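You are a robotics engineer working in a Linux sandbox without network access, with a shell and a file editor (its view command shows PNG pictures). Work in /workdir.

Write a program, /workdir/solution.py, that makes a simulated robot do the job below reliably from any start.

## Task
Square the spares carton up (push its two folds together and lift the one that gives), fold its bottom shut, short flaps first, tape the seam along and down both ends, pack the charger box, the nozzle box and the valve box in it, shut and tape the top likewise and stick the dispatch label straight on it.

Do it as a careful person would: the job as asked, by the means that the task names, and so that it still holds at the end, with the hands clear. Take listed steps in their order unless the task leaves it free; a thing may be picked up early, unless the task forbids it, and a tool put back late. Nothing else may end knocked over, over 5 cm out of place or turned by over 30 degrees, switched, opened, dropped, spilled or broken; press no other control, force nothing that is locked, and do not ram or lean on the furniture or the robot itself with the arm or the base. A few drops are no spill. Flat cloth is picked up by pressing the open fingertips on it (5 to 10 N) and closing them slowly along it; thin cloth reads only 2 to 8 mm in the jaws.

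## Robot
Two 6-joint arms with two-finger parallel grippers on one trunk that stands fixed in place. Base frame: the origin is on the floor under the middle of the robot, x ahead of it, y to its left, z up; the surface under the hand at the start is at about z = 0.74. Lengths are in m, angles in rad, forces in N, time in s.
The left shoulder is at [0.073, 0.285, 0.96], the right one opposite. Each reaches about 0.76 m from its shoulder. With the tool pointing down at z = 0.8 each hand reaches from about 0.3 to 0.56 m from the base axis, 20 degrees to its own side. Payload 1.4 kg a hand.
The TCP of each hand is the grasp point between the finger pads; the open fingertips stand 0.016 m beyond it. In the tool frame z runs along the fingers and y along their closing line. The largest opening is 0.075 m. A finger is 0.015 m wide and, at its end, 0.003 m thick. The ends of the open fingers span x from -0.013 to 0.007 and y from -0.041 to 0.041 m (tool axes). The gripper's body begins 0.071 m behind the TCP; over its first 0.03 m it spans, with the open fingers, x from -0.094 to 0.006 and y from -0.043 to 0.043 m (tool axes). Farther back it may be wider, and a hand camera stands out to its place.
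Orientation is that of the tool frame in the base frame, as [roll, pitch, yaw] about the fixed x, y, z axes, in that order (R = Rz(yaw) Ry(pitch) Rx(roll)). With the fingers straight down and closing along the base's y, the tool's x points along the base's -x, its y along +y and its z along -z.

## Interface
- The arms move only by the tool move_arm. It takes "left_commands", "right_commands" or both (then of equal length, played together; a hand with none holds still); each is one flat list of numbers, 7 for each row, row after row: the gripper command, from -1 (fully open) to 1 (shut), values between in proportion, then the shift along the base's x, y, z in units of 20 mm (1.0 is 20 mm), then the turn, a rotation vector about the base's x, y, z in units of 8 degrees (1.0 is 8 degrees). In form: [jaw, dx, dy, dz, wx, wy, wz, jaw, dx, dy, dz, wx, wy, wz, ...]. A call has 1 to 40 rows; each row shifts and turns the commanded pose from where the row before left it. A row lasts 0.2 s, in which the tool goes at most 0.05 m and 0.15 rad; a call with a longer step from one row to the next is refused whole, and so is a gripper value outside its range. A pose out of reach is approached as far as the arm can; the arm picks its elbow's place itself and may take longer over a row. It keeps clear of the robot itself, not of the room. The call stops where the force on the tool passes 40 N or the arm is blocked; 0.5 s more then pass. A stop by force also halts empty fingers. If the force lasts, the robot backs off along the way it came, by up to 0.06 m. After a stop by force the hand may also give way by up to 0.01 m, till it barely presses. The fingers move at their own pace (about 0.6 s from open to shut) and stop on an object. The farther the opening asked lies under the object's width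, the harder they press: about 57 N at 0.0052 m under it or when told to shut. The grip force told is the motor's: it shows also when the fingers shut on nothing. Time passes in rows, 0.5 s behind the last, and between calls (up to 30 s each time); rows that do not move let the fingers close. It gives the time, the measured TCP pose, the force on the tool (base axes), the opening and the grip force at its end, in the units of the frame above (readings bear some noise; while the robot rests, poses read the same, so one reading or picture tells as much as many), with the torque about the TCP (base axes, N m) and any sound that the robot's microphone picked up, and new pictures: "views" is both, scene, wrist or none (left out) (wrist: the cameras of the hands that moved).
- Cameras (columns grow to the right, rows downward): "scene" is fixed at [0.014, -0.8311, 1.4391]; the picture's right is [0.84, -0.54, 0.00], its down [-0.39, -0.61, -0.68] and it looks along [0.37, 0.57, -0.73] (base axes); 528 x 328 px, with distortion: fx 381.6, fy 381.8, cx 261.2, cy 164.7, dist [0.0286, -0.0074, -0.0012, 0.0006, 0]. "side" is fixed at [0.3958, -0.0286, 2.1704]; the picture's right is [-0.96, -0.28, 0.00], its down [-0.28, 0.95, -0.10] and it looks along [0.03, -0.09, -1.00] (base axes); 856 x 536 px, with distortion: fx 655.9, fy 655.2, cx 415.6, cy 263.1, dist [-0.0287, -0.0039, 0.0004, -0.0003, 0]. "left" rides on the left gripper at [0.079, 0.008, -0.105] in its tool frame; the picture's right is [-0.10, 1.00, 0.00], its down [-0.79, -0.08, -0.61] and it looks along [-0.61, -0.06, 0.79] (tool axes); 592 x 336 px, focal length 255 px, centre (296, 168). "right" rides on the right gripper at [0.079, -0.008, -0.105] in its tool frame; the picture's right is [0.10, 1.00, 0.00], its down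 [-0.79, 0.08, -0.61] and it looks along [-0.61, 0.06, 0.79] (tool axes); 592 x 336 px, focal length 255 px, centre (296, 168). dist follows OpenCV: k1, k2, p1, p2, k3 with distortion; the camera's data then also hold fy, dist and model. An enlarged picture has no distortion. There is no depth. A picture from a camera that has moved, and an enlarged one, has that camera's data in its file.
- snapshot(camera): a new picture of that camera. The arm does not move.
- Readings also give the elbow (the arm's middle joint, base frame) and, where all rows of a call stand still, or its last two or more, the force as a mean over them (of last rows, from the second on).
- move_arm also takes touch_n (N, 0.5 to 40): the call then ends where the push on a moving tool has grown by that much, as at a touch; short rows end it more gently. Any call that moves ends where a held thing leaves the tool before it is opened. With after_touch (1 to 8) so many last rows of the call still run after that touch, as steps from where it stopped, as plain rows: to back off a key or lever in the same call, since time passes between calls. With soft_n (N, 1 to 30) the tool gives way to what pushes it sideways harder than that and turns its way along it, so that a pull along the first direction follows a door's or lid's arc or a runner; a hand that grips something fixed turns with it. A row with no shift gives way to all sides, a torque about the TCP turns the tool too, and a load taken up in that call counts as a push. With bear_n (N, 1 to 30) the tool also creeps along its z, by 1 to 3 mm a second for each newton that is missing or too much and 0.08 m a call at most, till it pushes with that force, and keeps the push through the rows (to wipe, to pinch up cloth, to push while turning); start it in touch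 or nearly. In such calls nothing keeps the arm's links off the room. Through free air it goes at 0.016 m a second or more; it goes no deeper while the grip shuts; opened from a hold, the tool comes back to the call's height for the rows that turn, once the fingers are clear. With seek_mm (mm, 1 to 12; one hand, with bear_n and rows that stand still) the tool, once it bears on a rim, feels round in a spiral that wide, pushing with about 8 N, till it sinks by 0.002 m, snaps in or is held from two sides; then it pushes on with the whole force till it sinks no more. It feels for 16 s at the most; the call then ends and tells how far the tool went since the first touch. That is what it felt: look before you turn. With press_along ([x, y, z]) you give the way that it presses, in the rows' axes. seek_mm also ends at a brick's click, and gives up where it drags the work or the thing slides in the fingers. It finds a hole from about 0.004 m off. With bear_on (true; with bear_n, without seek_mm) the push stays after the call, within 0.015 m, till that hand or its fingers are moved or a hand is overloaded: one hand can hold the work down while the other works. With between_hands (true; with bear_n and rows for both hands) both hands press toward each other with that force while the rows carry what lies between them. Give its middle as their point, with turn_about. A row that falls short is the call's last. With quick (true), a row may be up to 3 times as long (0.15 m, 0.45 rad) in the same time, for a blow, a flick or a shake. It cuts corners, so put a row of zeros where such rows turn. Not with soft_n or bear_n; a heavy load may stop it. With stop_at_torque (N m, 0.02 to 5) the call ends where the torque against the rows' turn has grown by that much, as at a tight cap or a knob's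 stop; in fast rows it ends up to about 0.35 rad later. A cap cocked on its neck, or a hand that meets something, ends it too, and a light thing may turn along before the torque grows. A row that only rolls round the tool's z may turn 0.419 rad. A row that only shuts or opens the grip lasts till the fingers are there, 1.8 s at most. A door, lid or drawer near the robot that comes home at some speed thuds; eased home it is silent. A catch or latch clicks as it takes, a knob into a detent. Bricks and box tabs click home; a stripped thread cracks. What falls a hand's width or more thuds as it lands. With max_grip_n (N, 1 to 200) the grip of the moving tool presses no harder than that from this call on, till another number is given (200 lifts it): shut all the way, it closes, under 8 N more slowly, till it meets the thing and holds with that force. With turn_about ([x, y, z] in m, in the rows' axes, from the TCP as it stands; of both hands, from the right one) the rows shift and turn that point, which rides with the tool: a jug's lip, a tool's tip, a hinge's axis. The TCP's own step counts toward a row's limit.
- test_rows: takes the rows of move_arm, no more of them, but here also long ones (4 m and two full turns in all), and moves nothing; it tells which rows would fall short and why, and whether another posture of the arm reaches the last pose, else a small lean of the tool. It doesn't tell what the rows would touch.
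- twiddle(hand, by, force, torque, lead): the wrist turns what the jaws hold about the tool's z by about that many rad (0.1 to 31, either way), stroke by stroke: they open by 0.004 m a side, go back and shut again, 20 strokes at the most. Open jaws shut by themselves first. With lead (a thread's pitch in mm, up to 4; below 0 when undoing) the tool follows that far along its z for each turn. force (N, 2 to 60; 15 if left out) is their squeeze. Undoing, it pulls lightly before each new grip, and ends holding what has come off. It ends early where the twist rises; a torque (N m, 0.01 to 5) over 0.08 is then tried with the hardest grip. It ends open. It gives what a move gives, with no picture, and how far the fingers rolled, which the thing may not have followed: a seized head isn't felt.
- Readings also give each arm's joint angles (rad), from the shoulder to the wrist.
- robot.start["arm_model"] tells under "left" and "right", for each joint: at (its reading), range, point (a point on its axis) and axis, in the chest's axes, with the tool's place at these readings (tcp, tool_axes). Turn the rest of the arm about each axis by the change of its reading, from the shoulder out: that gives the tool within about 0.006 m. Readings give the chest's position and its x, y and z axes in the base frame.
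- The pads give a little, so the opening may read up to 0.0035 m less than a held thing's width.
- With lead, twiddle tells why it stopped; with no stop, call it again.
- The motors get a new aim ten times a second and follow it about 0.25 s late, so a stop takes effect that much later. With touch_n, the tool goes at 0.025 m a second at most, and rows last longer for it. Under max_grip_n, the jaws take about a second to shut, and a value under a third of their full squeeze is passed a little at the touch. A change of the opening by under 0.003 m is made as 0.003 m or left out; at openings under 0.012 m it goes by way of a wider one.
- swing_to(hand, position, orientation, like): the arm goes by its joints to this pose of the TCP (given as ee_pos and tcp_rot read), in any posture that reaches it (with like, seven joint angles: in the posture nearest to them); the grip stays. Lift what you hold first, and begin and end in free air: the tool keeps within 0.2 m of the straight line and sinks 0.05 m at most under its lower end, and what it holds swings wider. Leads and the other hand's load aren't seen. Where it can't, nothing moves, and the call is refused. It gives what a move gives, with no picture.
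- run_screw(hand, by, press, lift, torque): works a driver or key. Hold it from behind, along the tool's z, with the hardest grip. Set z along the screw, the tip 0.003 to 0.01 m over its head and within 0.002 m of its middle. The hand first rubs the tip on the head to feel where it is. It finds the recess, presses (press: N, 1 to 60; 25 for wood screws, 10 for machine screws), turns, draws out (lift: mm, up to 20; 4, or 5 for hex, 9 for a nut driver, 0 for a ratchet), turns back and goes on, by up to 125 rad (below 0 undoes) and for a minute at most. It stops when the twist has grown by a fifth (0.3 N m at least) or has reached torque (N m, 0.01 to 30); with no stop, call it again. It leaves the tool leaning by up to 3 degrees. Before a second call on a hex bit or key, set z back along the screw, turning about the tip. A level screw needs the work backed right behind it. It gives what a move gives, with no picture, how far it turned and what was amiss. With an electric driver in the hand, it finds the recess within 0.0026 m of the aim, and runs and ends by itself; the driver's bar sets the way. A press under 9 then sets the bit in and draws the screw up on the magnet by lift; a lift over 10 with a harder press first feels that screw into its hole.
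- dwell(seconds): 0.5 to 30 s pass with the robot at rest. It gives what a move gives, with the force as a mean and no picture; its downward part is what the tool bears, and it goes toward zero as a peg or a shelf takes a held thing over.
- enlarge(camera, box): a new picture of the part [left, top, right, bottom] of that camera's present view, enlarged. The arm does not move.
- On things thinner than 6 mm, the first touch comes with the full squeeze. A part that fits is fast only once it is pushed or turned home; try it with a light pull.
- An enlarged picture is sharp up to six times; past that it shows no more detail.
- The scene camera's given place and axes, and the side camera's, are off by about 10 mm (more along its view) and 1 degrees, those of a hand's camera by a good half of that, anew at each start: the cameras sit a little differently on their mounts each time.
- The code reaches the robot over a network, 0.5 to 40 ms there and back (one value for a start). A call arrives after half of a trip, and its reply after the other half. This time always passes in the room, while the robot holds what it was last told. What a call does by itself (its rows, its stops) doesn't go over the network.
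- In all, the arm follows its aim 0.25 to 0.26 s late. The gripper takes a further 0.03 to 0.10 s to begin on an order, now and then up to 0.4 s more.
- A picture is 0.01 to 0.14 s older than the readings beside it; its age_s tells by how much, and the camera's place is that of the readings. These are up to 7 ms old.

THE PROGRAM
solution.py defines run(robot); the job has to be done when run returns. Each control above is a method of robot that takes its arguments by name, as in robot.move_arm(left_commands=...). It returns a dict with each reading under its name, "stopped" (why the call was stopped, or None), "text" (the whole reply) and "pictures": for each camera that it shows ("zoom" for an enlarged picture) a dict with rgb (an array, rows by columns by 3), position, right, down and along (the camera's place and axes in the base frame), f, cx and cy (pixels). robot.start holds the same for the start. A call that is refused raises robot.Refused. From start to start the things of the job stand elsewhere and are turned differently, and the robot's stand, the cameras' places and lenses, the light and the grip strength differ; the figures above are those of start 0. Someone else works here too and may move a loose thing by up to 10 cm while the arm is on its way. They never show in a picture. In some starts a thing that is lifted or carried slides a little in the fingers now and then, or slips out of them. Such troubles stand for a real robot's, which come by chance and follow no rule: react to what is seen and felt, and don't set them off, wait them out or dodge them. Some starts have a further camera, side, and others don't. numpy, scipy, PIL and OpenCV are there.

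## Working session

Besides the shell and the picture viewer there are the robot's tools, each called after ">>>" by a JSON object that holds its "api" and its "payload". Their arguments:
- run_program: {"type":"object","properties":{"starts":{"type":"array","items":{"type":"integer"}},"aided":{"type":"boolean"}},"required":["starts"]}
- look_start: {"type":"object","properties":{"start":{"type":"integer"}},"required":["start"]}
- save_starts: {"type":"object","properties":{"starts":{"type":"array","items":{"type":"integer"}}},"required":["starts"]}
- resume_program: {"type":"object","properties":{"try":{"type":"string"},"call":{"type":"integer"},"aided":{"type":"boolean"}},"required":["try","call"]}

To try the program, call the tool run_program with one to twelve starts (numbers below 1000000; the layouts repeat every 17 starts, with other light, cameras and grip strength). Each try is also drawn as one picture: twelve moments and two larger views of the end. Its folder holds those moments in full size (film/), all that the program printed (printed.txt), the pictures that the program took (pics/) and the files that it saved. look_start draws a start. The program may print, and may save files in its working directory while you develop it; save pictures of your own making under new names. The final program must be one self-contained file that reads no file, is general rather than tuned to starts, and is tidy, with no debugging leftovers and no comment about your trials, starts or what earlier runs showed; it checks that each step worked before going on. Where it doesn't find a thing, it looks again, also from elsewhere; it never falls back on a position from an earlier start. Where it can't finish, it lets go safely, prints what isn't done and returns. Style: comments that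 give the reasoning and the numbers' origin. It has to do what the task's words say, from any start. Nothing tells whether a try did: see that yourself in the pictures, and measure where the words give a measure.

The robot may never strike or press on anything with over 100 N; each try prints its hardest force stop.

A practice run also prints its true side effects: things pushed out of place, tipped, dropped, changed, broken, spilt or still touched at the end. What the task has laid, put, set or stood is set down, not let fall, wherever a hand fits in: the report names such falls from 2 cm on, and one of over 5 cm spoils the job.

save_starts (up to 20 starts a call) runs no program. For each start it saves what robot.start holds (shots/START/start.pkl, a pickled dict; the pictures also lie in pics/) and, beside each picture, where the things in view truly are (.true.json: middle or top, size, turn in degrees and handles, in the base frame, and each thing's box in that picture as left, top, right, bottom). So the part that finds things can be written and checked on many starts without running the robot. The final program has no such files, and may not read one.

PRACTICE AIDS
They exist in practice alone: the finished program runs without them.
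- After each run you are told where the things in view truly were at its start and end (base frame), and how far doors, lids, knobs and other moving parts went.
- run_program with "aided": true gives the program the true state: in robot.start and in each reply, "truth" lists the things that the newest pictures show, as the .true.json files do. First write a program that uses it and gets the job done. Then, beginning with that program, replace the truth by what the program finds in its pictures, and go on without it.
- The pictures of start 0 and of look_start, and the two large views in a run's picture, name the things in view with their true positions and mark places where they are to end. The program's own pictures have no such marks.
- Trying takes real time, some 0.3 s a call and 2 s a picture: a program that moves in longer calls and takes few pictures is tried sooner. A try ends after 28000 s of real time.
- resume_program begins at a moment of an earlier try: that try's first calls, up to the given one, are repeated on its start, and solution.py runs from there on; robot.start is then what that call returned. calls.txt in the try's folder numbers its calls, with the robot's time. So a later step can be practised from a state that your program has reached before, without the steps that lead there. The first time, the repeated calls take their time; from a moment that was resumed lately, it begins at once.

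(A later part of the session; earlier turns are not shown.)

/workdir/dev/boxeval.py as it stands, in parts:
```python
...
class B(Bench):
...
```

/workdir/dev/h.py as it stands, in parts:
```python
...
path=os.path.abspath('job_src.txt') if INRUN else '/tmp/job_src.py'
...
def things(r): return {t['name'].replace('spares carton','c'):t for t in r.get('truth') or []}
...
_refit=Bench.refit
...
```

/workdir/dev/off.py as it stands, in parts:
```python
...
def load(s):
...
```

>>> {"api": "run_program", "payload": {"starts": [49,50,42,35,36,38]}}

```text
start 49: the program ran to its end; ended at 1730 s after 1140 calls; force stops 0; side effects: none; picture: runs/094_start49/film.png
truly, at the start (base frame, m): spares carton middle [0.503, -0.178, 0.742], turned -77.0 degrees; charger box middle [0.349, 0.073, 0.76], turned -100.0 degrees; spares carton inside top [0.459, -0.188, 0.828], turned -77.0 degrees; nozzle box middle [0.549, 0.16, 0.756], turned 135.0 degrees; valve box middle [0.421, 0.191, 0.758], turned 83.0 degrees; dispatch label middle [0.661, 0.017, 0.815], turned -105.0 degrees; spares carton left bottom flap middle [0.407, -0.163, 0.749], turned to 0.0 degrees (shut 90.0, open 0.0); spares carton front bottom flap middle [0.411, -0.198, 0.742], turned to 0.0 degrees (shut 90.0, open 0.0); spares carton left wall middle [0.495, -0.143, 0.749], turned to 2.0 degrees (shut 90.0, open 0.0); spares carton back bottom flap middle [0.448, -0.364, 0.752], turned to 0.0 degrees (shut 90.0, open 0.0); spares carton left top flap middle [0.583, -0.124, 0.749], turned to 0.0 degrees (shut 90.0, open 0.0); spares carton front top flap middle [0.594, -0.157, 0.742], turned to 0.0 degrees (shut 90.0, open 0.0); spares carton right bottom flap middle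 [0.46, -0.398, 0.745], turned to -0.0 degrees (shut 90.0, open 0.0); spares carton back wall middle [0.54, -0.343, 0.752], turned to 178.0 degrees (shut 90.0, open 0.0); spares carton right wall middle [0.548, -0.378, 0.745], turned to 2.0 degrees (shut 90.0, open 0.0); spares carton back top flap middle [0.632, -0.323, 0.752], turned to 0.0 degrees (shut 90.0, open 0.0)
truly, at the end (base frame, m): spares carton middle [0.513, -0.181, 0.792], turned -67.0 degrees; charger box middle [0.41, -0.252, 0.767], turned 115.0 degrees; spares carton inside top [0.434, -0.216, 0.748], turned -67.0 degrees; nozzle box middle [0.495, -0.255, 0.763], turned 123.0 degrees; valve box middle [0.458, -0.295, 0.804], turned 24.0 degrees; dispatch label middle [0.475, -0.2, 0.846], turned -156.0 degrees; spares carton back top flap middle [0.394, -0.235, 0.844], turned to 88.8 degrees (shut 90.0, open 0.0); spares carton back wall middle [0.355, -0.252, 0.792], turned to 90.8 degrees (shut 90.0, open 0.0); spares carton right top flap middle [0.465, -0.289, 0.839], turned to 89.7 degrees (shut 90.0, open 0.0); spares carton left top flap middle [0.403, -0.144, 0.837], turned to 92.8 degrees (shut 90.0, open 0.0); spares carton back bottom flap middle [0.394, -0.235, 0.742], turned to 90.0 degrees (shut 90.0, open 0.0); spares carton front top flap middle [0.474, -0.198, 0.844], turned to 89.1 degrees (shut 90.0, open 0.0); spares carton left wall middle [0.386, -0.105, 0.792], turned to 89.2 degrees (shut 90.0, open 0.0); spares carton right wall middle [0.482, -0.329, 0.792], turned to 89.2 degrees (shut 90.0, open 0.0); spares carton left bottom flap middle [0.403, -0.144, 0.745], turned to 89.7 degrees (shut 90.0, open 0.0); spares carton front bottom flap middle [0.474, -0.198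, 0.742], turned to 90.0 degrees (shut 90.0, open 0.0)
truly, parts that move: spares carton left bottom flap turns from 90 (shut) to 0 (open) degrees: 0 at the start, 0 to 158.5 on the way, 89.7 at the end; spares carton front bottom flap turns from 90 (shut) to 0 (open) degrees: 0 at the start, -4.9 to 90.3 on the way, 90 at the end; spares carton left wall turns from 90 (shut) to 0 (open) degrees: 2 at the start, 2 to 135 on the way, 89.2 at the end; spares carton back bottom flap turns from 90 (shut) to 0 (open) degrees: 0 at the start, -7.5 to 90.3 on the way, 90 at the end; spares carton left top flap turns from 90 (shut) to 0 (open) degrees: 0 at the start, 0 to 157.8 on the way, 92.8 at the end; spares carton front top flap turns from 90 (shut) to 0 (open) degrees: 0 at the start, -2.9 to 90.3 on the way, 89.1 at the end; spares carton right bottom flap turns from 90 (shut) to 0 (open) degrees: -0 at the start, -1.2 to 154.4 on the way, 89.7 at the end; spares carton back wall turns from 90 (shut) to 0 (open) degrees: 178 at the start, 45 to 178 on the way, 90.8 at the end
seal: the roller is off its way
seal: the carton is not where it was
The carton is packed, taped and labelled.

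start 50: the program ran to its end; ended at 1631 s after 1073 calls; force stops 0; side effects: none; picture: runs/094_start50/film.png
truly, at the start (base frame, m): spares carton middle [0.443, -0.134, 0.742], turned -79.0 degrees; charger box middle [0.685, 0.214, 0.76], turned 179.0 degrees; spares carton inside top [0.4, -0.142, 0.828], turned -79.0 degrees; nozzle box middle [0.485, 0.296, 0.756], turned 49.0 degrees; valve box middle [0.428, 0.122, 0.758], turned -2.0 degrees; dispatch label middle [0.629, 0.089, 0.815], turned -82.0 degrees; spares carton left bottom flap middle [0.348, -0.117, 0.749], turned to 0.0 degrees (shut 90.0, open 0.0); spares carton front bottom flap middle [0.351, -0.152, 0.742], turned to 0.0 degrees (shut 90.0, open 0.0); spares carton left wall middle [0.436, -0.099, 0.749], turned to 2.0 degrees (shut 90.0, open 0.0); spares carton left top flap middle [0.525, -0.082, 0.749], turned to 0.0 degrees (shut 90.0, open 0.0); spares carton back bottom flap middle [0.385, -0.319, 0.752], turned to 0.0 degrees (shut 90.0, open 0.0); spares carton front top flap middle [0.535, -0.115, 0.742], turned to 0.0 degrees (shut 90.0, open 0.0); spares carton back wall middle [0.477, -0.3, 0.752], turned to 178.0 degrees (shut 90.0, open 0.0); spares carton right bottom flap middle [0.395, -0.352, 0.745], turned to -0.0 degrees (shut 90.0, open 0.0); spares carton right wall middle [0.484, -0.335, 0.745], turned to 2.0 degrees (shut 90.0, open 0.0)
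truly, at the end (base frame, m): spares carton middle [0.5, -0.183, 0.792], turned -66.0 degrees; charger box middle [0.402, -0.257, 0.766], turned 112.0 degrees; spares carton inside top [0.421, -0.219, 0.748], turned -66.0 degrees; nozzle box middle [0.488, -0.263, 0.763], turned -58.0 degrees; valve box middle [0.41, -0.261, 0.805], turned -156.0 degrees; dispatch label middle [0.464, -0.205, 0.845], turned -157.0 degrees; spares carton back top flap middle [0.381, -0.238, 0.843], turned to 90.2 degrees (shut 90.0, open 0.0); spares carton back wall middle [0.342, -0.256, 0.792], turned to 90.7 degrees (shut 90.0, open 0.0); spares carton right top flap middle [0.453, -0.292, 0.839], turned to 90.0 degrees (shut 90.0, open 0.0); spares carton left top flap middle [0.389, -0.147, 0.836], turned to 94.7 degrees (shut 90.0, open 0.0); spares carton front top flap middle [0.46, -0.201, 0.843], turned to 90.2 degrees (shut 90.0, open 0.0); spares carton back bottom flap middle [0.381, -0.238, 0.742], turned to 90.0 degrees (shut 90.0, open 0.0); spares carton right wall middle [0.47, -0.331, 0.792], turned to 89.3 degrees (shut 90.0, open 0.0); spares carton left wall middle [0.371, -0.108, 0.792], turned to 89.3 degrees (shut 90.0, open 0.0); spares carton left bottom flap middle [0.389, -0.148, 0.745], turned to 89.7 degrees (shut 90.0, open 0.0); spares carton front bottom flap middle [0.46, -0.201, 0.742], turned to 90.0 degrees (shut 90.0, open 0.0)
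truly, parts that move: spares carton left bottom flap turns from 90 (shut) to 0 (open) degrees: 0 at the start, -2.6 to 151.1 on the way, 89.7 at the end; spares carton front bottom flap turns from 90 (shut) to 0 (open) degrees: 0 at the start, -4.8 to 90.3 on the way, 90 at the end; spares carton left wall turns from 90 (shut) to 0 (open) degrees: 2 at the start, 2 to 135 on the way, 89.3 at the end; spares carton left top flap turns from 90 (shut) to 0 (open) degrees: 0 at the start, 0 to 161.9 on the way, 94.7 at the end; spares carton back bottom flap turns from 90 (shut) to 0 (open) degrees: 0 at the start, -15.2 to 90.3 on the way, 90 at the end; spares carton front top flap turns from 90 (shut) to 0 (open) degrees: 0 at the start, -9.4 to 90.3 on the way, 90.2 at the end; spares carton back wall turns from 90 (shut) to 0 (open) degrees: 178 at the start, 45 to 178 on the way, 90.7 at the end; spares carton right bottom flap turns from 90 (shut) to 0 (open) degrees: -0 at the start, -0 to 152.8 on the way, 89.7 at the end
pack_box: the carton is not where it was
The carton is packed, taped and labelled.

start 42: the program ran to its end; ended at 1960 s after 1192 calls; force stops 0; side effects: none; picture: runs/094_start42/film.png
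truly, at the start (base frame, m): spares carton middle [0.292, -0.15, 0.742], turned -64.0 degrees; charger box middle [0.525, 0.242, 0.76], turned -161.0 degrees; spares carton inside top [0.252, -0.17, 0.828], turned -64.0 degrees; nozzle box middle [0.248, 0.149, 0.756], turned 68.0 degrees; valve box middle [0.347, 0.23, 0.758], turned 90.0 degrees; dispatch label middle [0.381, 0.084, 0.815], turned -86.0 degrees; spares carton left wall middle [0.277, -0.119, 0.749], turned to 2.0 degrees (shut 90.0, open 0.0); spares carton left top flap middle [0.358, -0.08, 0.749], turned to 0.0 degrees (shut 90.0, open 0.0); spares carton front top flap middle [0.377, -0.11, 0.742], turned to 0.0 degrees (shut 90.0, open 0.0); label feeder middle [0.407, 0.086, 0.777], turned -86.0 degrees; spares carton left bottom flap middle [0.196, -0.158, 0.749], turned to 0.0 degrees (shut 90.0, open 0.0); spares carton front bottom flap middle [0.208, -0.191, 0.742], turned to 0.0 degrees (shut 90.0, open 0.0); spares carton back wall middle [0.366, -0.303, 0.752], turned to 178.0 degrees (shut 90.0, open 0.0); spares carton back top flap middle [0.45, -0.263, 0.752], turned to 0.0 degrees (shut 90.0, open 0.0); spares carton back bottom flap middle [0.281, -0.344, 0.752], turned to 0.0 degrees (shut 90.0, open 0.0); spares carton right bottom flap middle [0.3, -0.374, 0.745], turned to -0.0 degrees (shut 90.0, open 0.0)
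truly, at the end (base frame, m): spares carton middle [0.456, -0.183, 0.792], turned -70.0 degrees; nozzle box middle [0.419, -0.232, 0.763], turned -65.0 degrees; valve box middle [0.37, -0.266, 0.805], turned 19.0 degrees; dispatch label middle [0.417, -0.199, 0.845], turned -159.0 degrees; spares carton back top flap middle [0.334, -0.23, 0.843], turned to 90.2 degrees (shut 90.0, open 0.0); spares carton back wall middle [0.294, -0.246, 0.792], turned to 90.7 degrees (shut 90.0, open 0.0); spares carton right top flap middle [0.402, -0.288, 0.839], turned to 89.9 degrees (shut 90.0, open 0.0); spares carton left top flap middle [0.347, -0.14, 0.836], turned to 94.4 degrees (shut 90.0, open 0.0); spares carton front top flap middle [0.415, -0.198, 0.843], turned to 90.2 degrees (shut 90.0, open 0.0); spares carton right wall middle [0.417, -0.328, 0.792], turned to 89.3 degrees (shut 90.0, open 0.0); spares carton back bottom flap middle [0.334, -0.23, 0.742], turned to 90.0 degrees (shut 90.0, open 0.0); spares carton left wall middle [0.332, -0.1, 0.792], turned to 89.3 degrees (shut 90.0, open 0.0); spares carton left bottom flap middle [0.347, -0.14, 0.749], turned to 94.1 degrees (shut 90.0, open 0.0); spares carton front bottom flap middle [0.415, -0.198, 0.742], turned to 90.0 degrees (shut 90.0, open 0.0); label feeder middle [0.407, 0.086, 0.777], turned -86.0 degrees; red tape gun middle [0.439, -0.557, 0.769], turned 19.0 degrees
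truly, parts that move: spares carton left wall turns from 90 (shut) to 0 (open) degrees: 2 at the start, 2 to 135 on the way, 89.3 at the end; spares carton left top flap turns from 90 (shut) to 0 (open) degrees: 0 at the start, 0 to 160.9 on the way, 94.4 at the end; spares carton front top flap turns from 90 (shut) to 0 (open) degrees: 0 at the start, -3.6 to 90.3 on the way, 90.2 at the end; spares carton left bottom flap turns from 90 (shut) to 0 (open) degrees: 0 at the start, 0 to 164.5 on the way, 94.1 at the end; spares carton front bottom flap turns from 90 (shut) to 0 (open) degrees: 0 at the start, -5.1 to 90.5 on the way, 90 at the end; spares carton back wall turns from 90 (shut) to 0 (open) degrees: 178 at the start, 45 to 178 on the way, 90.7 at the end; spares carton back top flap turns from 90 (shut) to 0 (open) degrees: 0 at the start, -4.6 to 90.3 on the way, 90.2 at the end; spares carton back bottom flap turns from 90 (shut) to 0 (open) degrees: 0 at the start, -27.8 to 90.3 on the way, 90 at the end
seal: the roller is off its way
pack_box: the carton is not where it was
pack_box: a move was stopped: stopped in row 10 (right hand): the held thing left the tool; the commanded pose is now the measured one
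The carton is packed, taped and labelled.

start 35: the program ran to its end; ended at 1594 s after 1040 calls; force stops 0; side effects: none; picture: runs/094_start35/film.png
truly, at the start (base frame, m): spares carton middle [0.383, -0.194, 0.742], turned -96.0 degrees; charger box middle [0.313, 0.063, 0.76], turned 89.0 degrees; spares carton inside top [0.339, -0.189, 0.828], turned -96.0 degrees; nozzle box middle [0.445, 0.061, 0.756], turned 128.0 degrees; valve box middle [0.363, 0.286, 0.758], turned 166.0 degrees; dispatch label middle [0.556, 0.089, 0.815], turned -90.0 degrees; spares carton left bottom flap middle [0.298, -0.149, 0.749], turned to 0.0 degrees (shut 90.0, open 0.0); spares carton front bottom flap middle [0.29, -0.184, 0.742], turned to 0.0 degrees (shut 90.0, open 0.0); spares carton left wall middle [0.387, -0.159, 0.749], turned to 2.0 degrees (shut 90.0, open 0.0); spares carton back bottom flap middle [0.272, -0.352, 0.752], turned to 0.0 degrees (shut 90.0, open 0.0); spares carton back wall middle [0.365, -0.362, 0.752], turned to 178.0 degrees (shut 90.0, open 0.0); spares carton left top flap middle [0.477, -0.168, 0.749], turned to 0.0 degrees (shut 90.0, open 0.0); spares carton front top flap middle [0.477, -0.204, 0.742], turned to 0.0 degrees (shut 90.0, open 0.0); spares carton back top flap middle [0.459, -0.372, 0.752], turned to 0.0 degrees (shut 90.0, open 0.0)
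truly, at the end (base frame, m): spares carton middle [0.46, -0.17, 0.792], turned -63.0 degrees; charger box middle [0.365, -0.253, 0.767], turned 109.0 degrees; spares carton inside top [0.382, -0.209, 0.748], turned -63.0 degrees; nozzle box middle [0.431, -0.212, 0.762], turned -63.0 degrees; valve box middle [0.383, -0.267, 0.805], turned 27.0 degrees; dispatch label middle [0.422, -0.195, 0.845], turned -154.0 degrees; spares carton back top flap middle [0.343, -0.23, 0.843], turned to 90.2 degrees (shut 90.0, open 0.0); spares carton back wall middle [0.305, -0.249, 0.792], turned to 90.6 degrees (shut 90.0, open 0.0); spares carton right top flap middle [0.417, -0.28, 0.839], turned to 89.9 degrees (shut 90.0, open 0.0); spares carton left top flap middle [0.347, -0.139, 0.835], turned to 95.5 degrees (shut 90.0, open 0.0); spares carton front top flap middle [0.421, -0.19, 0.843], turned to 90.2 degrees (shut 90.0, open 0.0); spares carton back bottom flap middle [0.343, -0.23, 0.742], turned to 90.0 degrees (shut 90.0, open 0.0); spares carton right wall middle [0.437, -0.319, 0.792], turned to 89.4 degrees (shut 90.0, open 0.0); spares carton left wall middle [0.328, -0.101, 0.792], turned to 89.4 degrees (shut 90.0, open 0.0); spares carton left bottom flap middle [0.347, -0.139, 0.747], turned to 91.4 degrees (shut 90.0, open 0.0); spares carton front bottom flap middle [0.421, -0.19, 0.742], turned to 90.0 degrees (shut 90.0, open 0.0)
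truly, parts that move: spares carton left bottom flap turns from 90 (shut) to 0 (open) degrees: 0 at the start, 0 to 160 on the way, 91.4 at the end; spares carton front bottom flap turns from 90 (shut) to 0 (open) degrees: 0 at the start, -4.6 to 90.4 on the way, 90 at the end; spares carton left wall turns from 90 (shut) to 0 (open) degrees: 2 at the start, 2 to 135 on the way, 89.4 at the end; spares carton back bottom flap turns from 90 (shut) to 0 (open) degrees: 0 at the start, -27.2 to 90.3 on the way, 90 at the end; spares carton back wall turns from 90 (shut) to 0 (open) degrees: 178 at the start, 45 to 178 on the way, 90.6 at the end; spares carton left top flap turns from 90 (shut) to 0 (open) degrees: 0 at the start, -0.1 to 163.2 on the way, 95.5 at the end; spares carton front top flap turns from 90 (shut) to 0 (open) degrees: 0 at the start, -11.5 to 90.3 on the way, 90.2 at the end; spares carton back top flap turns from 90 (shut) to 0 (open) degrees: 0 at the start, -4.4 to 90.3 on the way, 90.2 at the end
pack_box: the carton is not where it was
pack_box: a move was stopped: stopped in row 5 (left hand): the held thing left the tool; the commanded pose is now the measured one
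The carton is packed, taped and labelled.

start 36: the program ran to its end; ended at 2672 s after 1749 calls; force stops 2, the hardest at 41 N; side effects: none; picture: runs/094_start36/film.png
truly, at the start (base frame, m): spares carton middle [0.395, -0.185, 0.742], turned -90.0 degrees; charger box middle [0.471, 0.163, 0.76], turned 59.0 degrees; spares carton inside top [0.35, -0.185, 0.828], turned -90.0 degrees; nozzle box middle [0.304, 0.056, 0.756], turned 134.0 degrees; valve box middle [0.292, 0.18, 0.758], turned 37.0 degrees; dispatch label middle [0.53, 0.02, 0.815], turned -90.0 degrees; spares carton front bottom flap middle [0.301, -0.185, 0.742], turned to 0.0 degrees (shut 90.0, open 0.0); spares carton left bottom flap middle [0.305, -0.15, 0.749], turned to 0.0 degrees (shut 90.0, open 0.0); spares carton left wall middle [0.395, -0.15, 0.749], turned to 2.0 degrees (shut 90.0, open 0.0); spares carton back bottom flap middle [0.301, -0.355, 0.752], turned to 0.0 degrees (shut 90.0, open 0.0); spares carton back wall middle [0.395, -0.355, 0.752], turned to 178.0 degrees (shut 90.0, open 0.0); spares carton left top flap middle [0.485, -0.15, 0.749], turned to 0.0 degrees (shut 90.0, open 0.0); spares carton front top flap middle [0.489, -0.185, 0.742], turned to 0.0 degrees (shut 90.0, open 0.0); spares carton back top flap middle [0.489, -0.355, 0.752], turned to 0.0 degrees (shut 90.0, open 0.0); label feeder middle [0.556, 0.02, 0.777], turned -90.0 degrees
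truly, at the end (base frame, m): spares carton middle [0.474, -0.184, 0.792], turned -64.0 degrees; charger box middle [0.371, -0.259, 0.766], turned -70.0 degrees; nozzle box middle [0.449, -0.238, 0.763], turned -60.0 degrees; valve box middle [0.433, -0.295, 0.795], turned -151.0 degrees; dispatch label middle [0.435, -0.207, 0.845], turned -154.0 degrees; spares carton back top flap middle [0.357, -0.242, 0.843], turned to 90.2 degrees (shut 90.0, open 0.0); spares carton back wall middle [0.318, -0.261, 0.792], turned to 90.7 degrees (shut 90.0, open 0.0); spares carton right top flap middle [0.43, -0.294, 0.839], turned to 89.9 degrees (shut 90.0, open 0.0); spares carton left top flap middle [0.362, -0.151, 0.833], turned to 98.2 degrees (shut 90.0, open 0.0); spares carton front top flap middle [0.435, -0.203, 0.843], turned to 90.2 degrees (shut 90.0, open 0.0); spares carton back bottom flap middle [0.357, -0.242, 0.742], turned to 90.0 degrees (shut 90.0, open 0.0); spares carton left wall middle [0.343, -0.113, 0.792], turned to 89.3 degrees (shut 90.0, open 0.0); spares carton right wall middle [0.449, -0.332, 0.792], turned to 89.3 degrees (shut 90.0, open 0.0); spares carton left bottom flap middle [0.362, -0.152, 0.746], turned to 90.5 degrees (shut 90.0, open 0.0); spares carton front bottom flap middle [0.435, -0.203, 0.742], turned to 90.0 degrees (shut 90.0, open 0.0)
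truly, parts that move: spares carton front bottom flap turns from 90 (shut) to 0 (open) degrees: 0 at the start, -5.4 to 90.4 on the way, 90 at the end; spares carton left bottom flap turns from 90 (shut) to 0 (open) degrees: 0 at the start, -0.4 to 160.1 on the way, 90.5 at the end; spares carton left wall turns from 90 (shut) to 0 (open) degrees: 2 at the start, 2 to 135 on the way, 89.3 at the end; spares carton back bottom flap turns from 90 (shut) to 0 (open) degrees: 0 at the start, -28.1 to 90.3 on the way, 90 at the end; spares carton back wall turns from 90 (shut) to 0 (open) degrees: 178 at the start, 45 to 178 on the way, 90.7 at the end; spares carton left top flap turns from 90 (shut) to 0 (open) degrees: 0 at the start, 0 to 166.8 on the way, 98.2 at the end; spares carton front top flap turns from 90 (shut) to 0 (open) degrees: 0 at the start, -8.4 to 90.3 on the way, 90.2 at the end; spares carton back top flap turns from 90 (shut) to 0 (open) degrees: 0 at the start, -5.7 to 90.3 on the way, 90.2 at the end
square: a move was stopped: stopped in row 5 (left hand): the force on the tool passed its limit at 41 N (the readings are from after the stop); the commanded pose is now the measured one
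square: a move was stopped: stopped in row 5 (left hand): the force on the tool passed its limit at 40 N (the readings are from after the stop); the commanded pose is now the measured one
shut: a flap is stuck
seal: the roller is off its way
seal: the roller is off its way
seal: the roller is off its way
seal: the roller is off its way
seal: an arm fell short
seal: an arm fell short
seal: an arm fell short
The carton is packed, taped and labelled.

start 38: the program ran to its end; ended at 1299 s after 825 calls; force stops 0; side effects: none; picture: runs/094_start38/film.png
truly, at the start (base frame, m): spares carton middle [0.528, -0.142, 0.742], turned -99.0 degrees; charger box middle [0.402, 0.14, 0.76], turned -97.0 degrees; spares carton inside top [0.484, -0.135, 0.828], turned -99.0 degrees; nozzle box middle [0.519, 0.137, 0.756], turned -25.0 degrees; valve box middle [0.545, 0.242, 0.758], turned 143.0 degrees; dispatch label middle [0.63, 0.07, 0.815], turned -90.0 degrees; spares carton left bottom flap middle [0.445, -0.093, 0.749], turned to 0.0 degrees (shut 90.0, open 0.0); spares carton front bottom flap middle [0.436, -0.127, 0.742], turned to 0.0 degrees (shut 90.0, open 0.0); spares carton back bottom flap middle [0.408, -0.294, 0.752], turned to 0.0 degrees (shut 90.0, open 0.0); spares carton right bottom flap middle [0.407, -0.33, 0.745], turned to -0.0 degrees (shut 90.0, open 0.0); spares carton left wall middle [0.534, -0.107, 0.749], turned to 2.0 degrees (shut 90.0, open 0.0); spares carton back wall middle [0.501, -0.309, 0.752], turned to 178.0 degrees (shut 90.0, open 0.0); label feeder middle [0.656, 0.07, 0.777], turned -90.0 degrees
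truly, at the end (base frame, m): spares carton middle [0.602, -0.343, 0.876], turned -30.0 degrees; charger box middle [0.402, 0.14, 0.76], turned -97.0 degrees; spares carton inside top [0.645, -0.268, 0.921], turned -30.0 degrees; nozzle box middle [0.519, 0.137, 0.756], turned -25.0 degrees; valve box middle [0.545, 0.242, 0.758], turned 143.0 degrees; dispatch label middle [0.63, 0.07, 0.815], turned -90.0 degrees; spares carton left wall middle [0.541, -0.209, 0.876], turned to 88.3 degrees (shut 90.0, open 0.0); spares carton left bottom flap middle [0.578, -0.231, 0.923], turned to 89.9 degrees (shut 90.0, open 0.0)
truly, parts that move: spares carton left bottom flap turns from 90 (shut) to 0 (open) degrees: 0 at the start, -0.1 to 148.2 on the way, 89.9 at the end; spares carton front bottom flap turns from 90 (shut) to 0 (open) degrees: 0 at the start, -4.6 to 90.3 on the way, 90.2 at the end; spares carton back bottom flap turns from 90 (shut) to 0 (open) degrees: 0 at the start, -15.8 to 90.3 on the way, 90.2 at the end; spares carton right bottom flap turns from 90 (shut) to 0 (open) degrees: -0 at the start, -0.1 to 155.1 on the way, 92.3 at the end; spares carton left wall turns from 90 (shut) to 0 (open) degrees: 2 at the start, 2 to 135 on the way, 88.3 at the end; spares carton back wall turns from 90 (shut) to 0 (open) degrees: 178 at the start, 45 to 178 on the way, 91.7 at the end; spares carton back top flap turns from 90 (shut) to 0 (open) degrees: 0 at the start, -1.6 to 2 on the way, 0.3 at the end; spares carton front top flap turns from 90 (shut) to 0 (open) degrees: 0 at the start, 0 to 4.1 on the way, 0.9 at the end
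seal: the roller is off its way
seal: the roller is off its way
seal: a flap was missed
seal: a flap was missed
seal: a flap was missed
seal: a flap was missed
Not done: shut and tape its bottom; pack the charger box; pack the nozzle box; pack the valve box; shut and tape its top; stick the label on straight
```

```bash
cd /workdir; cat runs/094_start38/printed.txt | head; head -3 runs/094_start38/calls.txt; awk 'NR>=440 && NR<=560' runs/094_start38/calls.txt | cut -c1-110 | awk '{printf "%s:%s:%s ", $1,$2,substr($3,1,4)}'; ls runs/094_start38/film
```

```text
seal: the roller is off its way
seal: the roller is off its way
seal: a flap was missed
seal: a flap was missed
seal: a flap was missed
seal: a flap was missed
Not done: shut and tape its bottom; pack the charger box; pack the nozzle box; pack the valve box; shut and tape its top; stick the label on straight
1 4.4 s move_arm
2 8.8 s move_arm
3 8.8 s enlarge
440:701.7:s 441:701.7:s 442:705.0:s 443:705.0:s 444:707.6:s 445:707.6:s 446:707.6:s 447:707.6:s 448:712.6:s 449:712.6:s 450:715.7:s 451:715.8:s 452:715.8:s 453:715.8:s 454:719.4:s 455:719.4:s 456:721.7:s 457:721.7:s 458:721.8:s 459:721.8:s 460:729.6:s 461:731.1:s 462:731.1:s 463:733.5:s 464:733.5:s 465:733.5:s 466:733.5:s 467:740.0:s 468:740.0:s 469:740.0:s 470:740.0:s 471:741.9:s 472:743.2:s 473:743.9:s 474:744.6:s 475:745.4:s 476:746.1:s 477:746.8:s 478:747.5:s 479:748.3:s 480:748.3:s 481:748.3:s 482:748.3:s 483:752.4:s 484:752.4:s 485:752.5:s 486:752.5:s 487:753.9:s 488:754.7:s 489:755.8:s 490:757.5:s 491:759.5:s 492:765.6:s 493:765.6:s 494:765.6:s 495:765.7:s 496:767.9:s 497:769.2:s 498:770.0:s 499:773.1:s 500:773.1:s 501:773.1:s 502:773.1:s 503:774.2:s 504:775.0:s 505:776.3:s 506:777.2:s 507:778.5:s 508:779.7:s 509:780.4:s 510:781.3:s 511:782.5:s 512:784.1:s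 513:785.4:s 514:786.4:s 515:787.4:s 516:788.3:s 517:789.0:s 518:790.4:s 519:791.1:s 520:792.4:s 521:793.7:s 522:803.1:s 523:804.6:s 524:805.5:s 525:806.2:s 526:807.0:s 527:808.9:s 528:809.6:s 529:811.6:s 530:813.3:s 531:815.0:s 532:816.6:s 533:818.0:s 534:819.1:s 535:820.0:s 536:820.8:s 537:822.1:s 538:823.2:s 539:824.2:s 540:824.9:s 541:825.8:s 542:826.9:s 543:828.1:s 544:829.0:s 545:829.8:s 546:830.5:s 547:832.6:s 548:833.7:s 549:835.0:s 550:836.4:s 551:842.1:s 552:850.4:s 553:851.3:s 554:851.3:s 555:851.3:s 556:851.4:s 557:853.5:s 558:854.2:s 559:855.3:s 560:856.0:s 00_0s.png
01_44s.png
02_82s.png
03_144s.png
04_213s.png
05_300s.png
06_430s.png
07_605s.png
08_835s.png
09_982s.png
10_1146s.png
11_1299s.png
```

View /workdir/runs/094_start38/film.png

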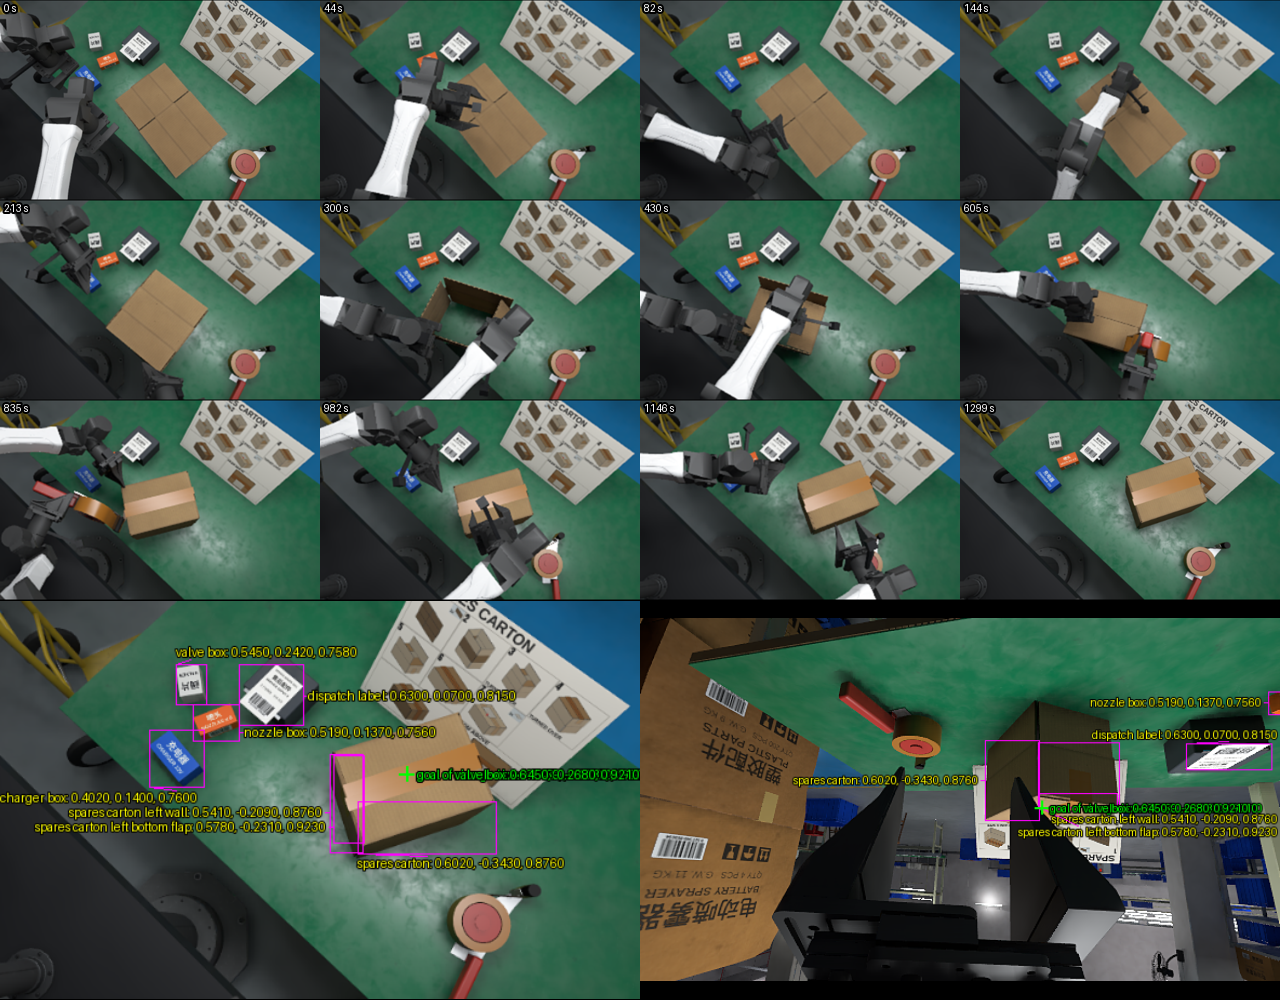

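```bash
cd /workdir; sed -n '1,/def square/p' src/f_square.py; sed -n 20,88p src/d_things.py
```

```text
# ---------------------------------------------------------------------------------------------
# Squaring the carton up
# ---------------------------------------------------------------------------------------------

WORK_YAW = -62          # with the seam at this bearing, the right arm can take the gun over both ends


class Squarer(Bench):
    """Pushes the carton about, opens it into a tube and stands that on end."""

    @property
    def carton(self):
        return Carton(self.things["carton"])

    def spot(self):
        """Where both arms work best: 0.4 m out and 0.2 m to the right, if the table's edge and the leaflet allow."""
        front = leaflet_front(self.things["leaflet"]).corners()[:, 0].min()
        return next((x for x in np.arange(min(0.40, front - 0.17), 0.5, 0.005) if self.on_table(vec(x, -0.2)) > 0.12), 0.5), -0.2

    def see_carton(self, *variants, hands=HANDS):
        """Fit the carton anew from all cameras; these hands go where they see it well, and if need be both do."""
        middle, give = self.carton.centre, 10 * (not self.carton.sealed and self.carton.shear > 10)
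        for hands, count in ((hands, 1), (HANDS, 3)):
            views = [view for hand in hands for view in self.look(hand, middle, 0.36, count)]
            views += [self.snap(hand) for hand in HANDS if hand not in hands] + self.zooms(middle, 0.3)
            if self.refit("carton", views, *variants, shear=give) and (count > 1 or self.carton.lying or not any(map(self.hidden.get, LONGS))):
                self.maybe = []
                return
        raise Trouble("the carton is not as it should be")

    def pushes(self, goal):
        """Straight pushes on the lying carton's outline [(start, direction, length)], those first that bring it nearest to goal.

        It slides as a plate whose friction acts 0.14 m from its middle; the fingertip holds within 30 degrees of square."""
        carton, arm_of_friction = self.carton, 0.14
        flat = carton.shear < 10
        half = vec(LENGTH / 2 + WIDTH / 2 * flat + BOARD, LONG_WALL / 2 + FLAP, 0)
        sides = [(side, np.cross(Z, side)) for side in (X, Y, -X, -Y) if flat or side[0]]
        reach = half * 0.8 if flat else vec(0, LONG_WALL / 2.5, 0)      # on an open tube only the walls between the flaps are firm
        starts, inward, ways = map(np.array, zip(*[(side * half + s * along * reach, -side, -turn(Z, carton.yaw + slant) @ side)
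                                                   for side, along in sides for s in np.linspace(-1, 1, 7) for slant in (-25, 0, 25)]))
        rim = np.vstack([side * half + np.linspace(-1, 1, 9)[:, None] * np.cross(Z, side) * half for side in (X, Y, -X, -Y)])
        place, yaw = np.tile(vec(*carton.centre[:2], TABLE + 0.02), (len(ways), 1)), np.full(len(ways), np.radians(carton.yaw))
        allowed = min(0.012, self.room(place[0] + rim @ turn(Z, carton.yaw).T, "carton") - 0.002)
        found, alive = [], np.ones(len(ways), bool)

        def off():
            return np.hypot(norm(place[:, :2] - vec(goal["x"], goal["y"])), 0.2 * np.radians(wrap(np.degrees(yaw) - goal["yaw"])))

        before = off()
        for step in range(1, 15):
            axes = spin(Z, yaw)
            lever = np.cross(Z, (axes @ starts[..., None])[..., 0])
            force = ways - lever * ((lever * ways).sum(1) / (arm_of_friction ** 2 + norm(lever) ** 2))[:, None]
            place, yaw = place + 0.01 * force, yaw + 0.01 * (lever * force).sum(1) / arm_of_friction ** 2
            alive &= (unit(force) * (axes @ inward[..., None])[..., 0]).sum(1) > cos(30)
            alive &= self.room(place[:, None] + rim @ np.swapaxes(axes, 1, 2), "carton") > allowed
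            alive &= self.on_table(place) > min(0.11, self.on_table(carton.centre) - 0.003)
            after = off()
            found += [(after[i], i, 0.01 * step) for i in np.flatnonzero(alive & (after < before - 0.006))]
        height = TABLE + 0.018 * (not flat)     # a push higher up would shear the tube
        best = {i: length for _, i, length in sorted(found, reverse=True)}
        order = dict.fromkeys(i for _, i, _ in sorted(found))
        return [(vec(*carton.centre[:2], height) + turn(Z, carton.yaw) @ starts[i], ways[i], best[i]) for i in order]

    def shove(self, goal):
        """One push with a fingertip toward the goal; False if there is none that helps."""
        carton = self.carton

        def ways(R):
            first = start - 0.022 * direction
            lift = Z * 0.004 * (self.on_table(first) < 0.01)        # to pass over the table's edge
            before, end = tip_at(first + lift, R, 0), tip_at(start + lift / 2 + (length - 0.004) * direction, R, 0, 1.5 * direction)
            return [before.back(0.05), before.shifted(Z * 0.006), before, end, end.shifted(-0.02 * direction).back(0.04)]

        def score(hand, R):
            # A finger that leans into its way digs into the table, as friction swings it down.
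            arm = self.arms[hand]
            give = arm.give(arm.joints(ways(R)[2])[0])[2]
            return min(self.comfort(hand, ways(R)[:3], "carton", touched=carton.blocks()), self.comfort(hand, ways(R)[3:], "carton"),
                       1 if start[2] > TABLE else 1.2 - give @ direction / give[2])

        for start, direction, length in self.pushes(goal)[:40]:
            options = [(abs(tilt) / 150 + abs(off) / 400 + abs(roll) / 400, hand, pointing(bearing(start - arm.mount) + off, tilt, roll))
                       for hand, arm in self.arms.items() for tilt in (-45, -25, 0, 20, 45) for off in (-50, 0, 50) for roll in (-60, 0, 60)]
            (hand, R), ease = self.choose(score, options)
            if ease > 0.3:
                break
        else:
            return False
        self.park(self.other(hand).name)
        self.travel(hand, ways(R)[0])
        self.maybe = [dict(zip("xy", carton.centre + direction * length * 0.7))]
        self.rig.move(speed=0.08, **{hand: ways(R)[1]})
        self.rig.trim(hand)
        self.rig.move(speed=0.05, **{hand: ways(R)[2:]})
        self.see_carton({}, *self.maybe, hands=[hand])
        return True

    def clear_gun(self):
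        """Get the tape gun out of the carton's way; gives whether it was moved."""
        raise NotImplementedError

    def bring(self, yaw, ease, enough):
        """Push the carton to a place near the work spot, till ease(carton) says that the next step has room enough."""
        def score(goal):
            return min(ease(goal), self.room(goal.points(), "carton") / 0.02)

        if ease(self.carton) < enough:
            x, y = self.spot()
            places = [((abs(dx - 0.04) + abs(dy + 0.04)) * 2 + abs(twist) / 100, self.carton.but(x=x + dx, y=y + dy, yaw=yaw + twist))
                      for dx in (0.02, 0.04, 0.06) for dy in (0.04, 0, -0.04, -0.08, -0.12, -0.16) for twist in (-12, 0, 12)]
            (goal,), best = self.choose(score, places)
            if best < 0.7 and self.clear_gun():
                (goal,), best = self.choose(score, places)
            self.note("bring", goal.centre, goal.yaw, best, truth=False)
            for _ in range(12):
                if not self.shove(goal.values) or ease(self.carton) > enough:
                    break
        if ease(self.carton) < enough - 0.6:
            raise Trouble("the carton could not be pushed to a place with room")

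    @staticmethod
    def squeeze(carton, steps, slide, lean, left_ahead, right_ahead):
        """Waypoints of both hands' shut fingertips at the two folds, for steps of (shear, force, share of the slide).

        The left one leans toward its fold and is pressed on the table as a stop. The right one stands upright
        and takes its fold up along the arc. Once the tube is well open, both slide it to the right. Then the right
        finger leans over its fold and bears down on it, so that friction on the table can take the left one's place."""
        u, w = carton.u, carton.w
        fold = vec(*carton.centre[:2], TABLE) - u * ((LENGTH + WIDTH * cos(carton.shear)) / 2 + 0.006)
        upright, left, right = frame(-Z, -w), [], []
        for shear, force, share in steps:
            shear = max(shear, carton.shear * (share == 0))
            at, wall, anchored, over = fold + u * slide * share, u * cos(shear) + Z * sin(shear), shear < 62, ramp(shear, 100, 30)
            R = turn(w, -lean - (45 - lean) * share) @ turn(u, left_ahead) @ upright
            left.append(tip_at(at - u * (0.005 + 0.008 * (force == 0)) + wall * 0.028 * (not anchored), R, 0, u * force - Z * (2 + 0.6 * force) * (anchored and force > 0)))
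            # The fold rides 8 to 20 mm up the finger's outer face, which flares by 15 degrees.
            face = turn(w, -15 - 20 * over) @ np.column_stack([u, Z])
            tip = WIDTH * wall + face @ vec(0.004, -min(0.008 + 0.00012 * shear, 0.02, WIDTH * sin(shear) - 0.003))
            R = turn(w, -20 * over) @ turn(u, right_ahead + 0.2 * min(shear, 90)) @ upright
            right.append(tip_at(at + u * (LENGTH + 0.002 + 0.024 * (force == 0)) + tip, R, 0, -u * force - Z * 5 * over * (force > 0)))
        return left, right

    def plan_squeeze(self, carton):
        """The slide and the hands' leans that suit this place best, and how well they do."""
        steps = [(0, 0, 0), (30, 1, 0), (65, 1, 0), (65, 1, 0.5), (65, 1, 1), (110, 1, 1)]

        def tube(slide, shear):
            x, y, _ = carton.centre + carton.u * slide
            return carton.but(x=x, y=y).sheared(shear)

        def ways(*plan):
            return [[path[0].shifted(Z * 0.04)] + path for path in self.squeeze(carton, steps, *plan)]

        def fits(hand, *plan, **others):
            # The robot keeps 15 mm between its body and the posture that is commanded, which for a hard push lies far off.
            index = HANDS.index(hand)
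            pushing = self.arms[hand].bulk(self.squeeze(carton, [(15, 30, 0)], *plan)[index])
            return min(self.comfort(hand, ways(*plan)[index], "carton", **others), BODY[1].gap(pushing[pushing[..., 3] < 0.04]).min() / 0.015 - 1)

        # The slide makes room for the tube to lean out over its left fold, and brings it to the work spot.
        room = {slide: self.room(tube(slide, 140).points(), "carton") / 0.02 for slide in np.arange(0, 0.15, 0.02)}
        options = [(abs(tube(slide, 85).centre[1] - self.spot()[1]) * 3 + (35 - lean) / 60 + abs(ahead - 10) / 200, slide, lean, ahead)
                   for slide in room for lean in (35, 25, 15) for ahead in (10, 25, 40)]
        left, left_ease = self.choose(lambda s, *o: min(room[s], fits("left", s, *o, 0)), options)
        right, right_ease = self.choose(lambda a: min(fits("right", *left, a, beside=ways(*left, a)[0]),
                                                      self.comfort("right", self.squeeze(carton, [(142, 1, 1)], *left, a)[1], "carton")),
                                        [(abs(ahead - 10) / 200, ahead) for ahead in (-20, -5, 10, 25, 40)])
        return min(left_ease, right_ease), left + right, tube(left[0], 85)

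    def square(self):
        self.values = values
        self.yaw, self.shear, self.lying, self.sealed = (values[key] for key in ("yaw", "shear", "lying", "sealed"))
        self.foot = LONG_WALL / 2 + (BOARD / 2 if self.sealed else FLAP)        # from the middle to the end that it stands on
        self.u = heading(self.yaw)
        self.w = np.cross(Z, self.u)
        if self.lying:
            self.axes, height = np.column_stack([self.u, Z, -self.w]), BOARD + WIDTH / 2 * sin(self.shear)
        else:
            self.axes, height = np.column_stack([self.u, self.w, Z]), self.foot
        self.centre = vec(values["x"], values["y"], TABLE + height)
        self.top = self.centre + Z * (LONG_WALL + BOARD) / 2        # the middle of the shut top

    def wall(self, name):
        """A wall's middle, its direction along, its inward normal, its length and its height."""
        u, v, n = self.axes.T
        slant = u * cos(self.shear) + v * sin(self.shear)
        sign = -1 if name in FLAPS[::2] else 1
        if name in SHORTS:
            inward = -sign * np.cross(slant, n)
            return self.centre + sign * u * LENGTH / 2 - inward * BOARD / 2, slant, inward, WIDTH, SHORT_WALL
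        return self.centre + sign * (slant * WIDTH / 2 + v * BOARD / 2), u, -sign * v, LENGTH, LONG_WALL

    def flap(self, name, angle=None, end=1):
        """A flap's hinge, its direction from the hinge to its edge, and the normal along which it is folded."""
        middle, _, inward, _, height = self.wall(name)
        n, a = self.axes[:, 2] * end, self.values[name] if angle is None else angle
        return middle + n * height / 2, n * cos(a) + inward * sin(a), inward * cos(a) - n * sin(a)

    def blocks(self, *without):
        """Its walls and flaps, but for these upper flaps."""
        blocks = []
        for name in FLAPS:
            middle, along, inward, length, height = self.wall(name)
            blocks.append(Block(middle, np.column_stack([along, self.axes[:, 2], inward]), (length, height, BOARD)))
            for end, angle in ((1, None), (-1, 90 * self.sealed))[name in without:]:
                hinge, out, normal = self.flap(name, angle, end)
                blocks.append(Block(hinge + out * FLAP / 2, np.column_stack([along, out, normal]), (length - 0.004, FLAP, BOARD)))
        return blocks

    def points(self):
        """Points 3 cm apart all over its boards."""
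        return np.vstack([block.spheres(0.02)[:, :3] for block in self.blocks()] + [block.corners() for block in self.blocks()])

    def but(self, **changes):
        return Carton(dict(self.values, **changes))

    def sheared(self, shear):
        """The carton at another shear, its near wall staying where it is."""
        x, y, _ = self.centre + self.wall("near")[0] - self.but(shear=shear).wall("near")[0]
        return self.but(x=x, y=y, shear=shear)


def carton_model(values):
    return [(block.corners(), "card") for block in Carton(values).blocks()]


def flat_carton(x, y, yaw):
    return dict(dict.fromkeys(FLAPS, 0.0), x=x, y=y, yaw=yaw, shear=2.2, lying=True, sealed=False)


def apart(first, last):
    return vec(last["x"] - first["x"], last["y"] - first["y"], wrap(last["yaw"] - first["yaw"]))


def moved(values, by):
    return dict(x=values["x"] + by[0], y=values["y"] + by[1], yaw=values["yaw"] + by[2])


def placed(values, offset, size):
```

```bash
cd /workdir; grep -h "trouble" runs/08[4-9]*/log.txt runs/09[13]*/log.txt | sed 's/^\[[^]]*\] trouble: //' | cut -c1-60 | sed "s/\[.*//" | sort | uniq -c | sort -rn | head -30; cat > /tmp/t.py <<'E'
import sys; sys.path.insert(0,'/workdir/dev')
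from boxeval import *
n=0;R=[]
for f in sorted(glob.glob('/workdir/runs/093_*/fit_*c.pkl')):
    name,old_,new,views,T=pickle.load(open(f,'rb'))
    if name!='carton': continue
    R.append((round(new.support,2),new.count,f[14:],len(views),old_['sealed']))
    if old_['sealed'] and len(views)<=3 and n<14:
        n+=1; b=B(name,old_,views); b.hidden={}; ok=h._refit(b,name,views); v=b.things[name]; print(f[14:],ok,'%.2f %d'%(v.support,v.count),'was %.2f %d'%(new.support,new.count))
print(sorted(R)[:14]); print(sorted(R,key=lambda r:r[1])[:10])
E
python /tmp/t.py
```

```text
     24 an arm fell short 
      8 the charger box is not where it was 
      7 the valve box is not where it was 
      7 a move was stopped: stopped in row 2 (left hand): the arm wa
      6 the label is not in the fingers 
      6 the gun is not where it was 
      5 the flap was missed 
      4 the right hand has no room at the carton 
      4 the right hand did not arrive 
      4 a flap is stuck 
      3 a move was stopped: stopped in row 5 (left hand): the held t
      2 there is no room to move the charger box 
      2 the charger box was missed 
      1 the tube did not stay open 
      1 the roller is off its way 
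      1 the nozzle box was moved 
      1 the nozzle box was missed 
      1 the left hand has lost its hold 
      1 the left arm cannot reach 
      1 a short flap did not stay down 
      1 a move was stopped: stopped in row 7 (right hand): the held 
      1 a move was stopped: stopped in row 5 (right hand): the held 
      1 a move was stopped: stopped in row 4 (right hand): the held 
      1 a move was stopped: stopped in row 4 (right hand): the arm w
      1 a move was stopped: stopped in row 4 (left hand): the held t
      1 a move was stopped: stopped in row 3 (left hand): the force 
      1 a move was stopped: stopped in row 19 (left hand): the arm w
      1 a move was stopped: stopped in row 18 (right hand): the held
      1 a move was stopped: stopped in row 13 (left hand): the arm w
      1 a move was stopped: stopped in row 12 (left hand): the arm w
093_start20/fit_1108c.pkl True 0.79 261 was 0.79 261
093_start20/fit_599c.pkl True 0.66 218 was 0.66 218
093_start20/fit_667c.pkl True 0.48 137 was 0.48 137
093_start20/fit_702c.pkl True 0.45 138 was 0.45 138
093_start20/fit_767c.pkl True 0.43 132 was 0.43 132
093_start20/fit_862c.pkl True 0.73 239 was 0.73 239
093_start20/fit_916c.pkl True 0.66 266 was 0.66 266
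093_start20/fit_972c.pkl True 0.82 231 was 0.82 231
093_start20/fit_986c.pkl True 0.68 181 was 0.68 181
093_start25/fit_645c.pkl True 0.65 225 was 0.65 225
093_start25/fit_683c.pkl True 0.65 173 was 0.65 173
093_start25/fit_718c.pkl True 0.75 232 was 0.75 232
093_start25/fit_783c.pkl True 0.74 218 was 0.74 218
093_start29/fit_1115c.pkl True 0.82 277 was 0.82 277
[(0.42, 166, '093_start20/fit_614c.pkl', 4, True), (0.43, 132, '093_start20/fit_767c.pkl', 3, True), (0.45, 138, '093_start20/fit_702c.pkl', 3, True), (0.45, 179, '093_start33/fit_288c.pkl', 4, False), (0.47, 210, '093_start29/fit_649c.pkl', 4, True), (0.48, 137, '093_start20/fit_667c.pkl', 3, True), (0.48, 148, '093_start29/fit_838c.pkl', 4, True), (0.48, 208, '093_start31/fit_625c.pkl', 4, True), (0.48, 222, '093_start25/fit_661c.pkl', 4, True), (0.49, 153, '093_start29/fit_771c.pkl', 3, True), (0.49, 176, '093_start29/fit_994c.pkl', 3, True), (0.49, 207, '093_start29/fit_309c.pkl', 4, False), (0.49, 215, '093_start32/fit_692c.pkl', 4, True), (0.49, 216, '093_start32/fit_800c.pkl', 4, True)]
[(0.43, 132, '093_start20/fit_767c.pkl', 3, True), (0.57, 136, '093_start33/fit_947c.pkl', 3, True), (0.48, 137, '093_start20/fit_667c.pkl', 3, True), (0.45, 138, '093_start20/fit_702c.pkl', 3, True), (0.6, 148, '093_start29/fit_494c.pkl', 3, False), (0.54, 148, '093_start29/fit_510c.pkl', 3, False), (0.48, 148, '093_start29/fit_838c.pkl', 4, True), (0.49, 153, '093_start29/fit_771c.pkl', 3, True), (0.56, 159, '093_start32/fit_428c.pkl', 3, False), (0.64, 160, '093_start31/fit_717c.pkl', 3, True)]
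```

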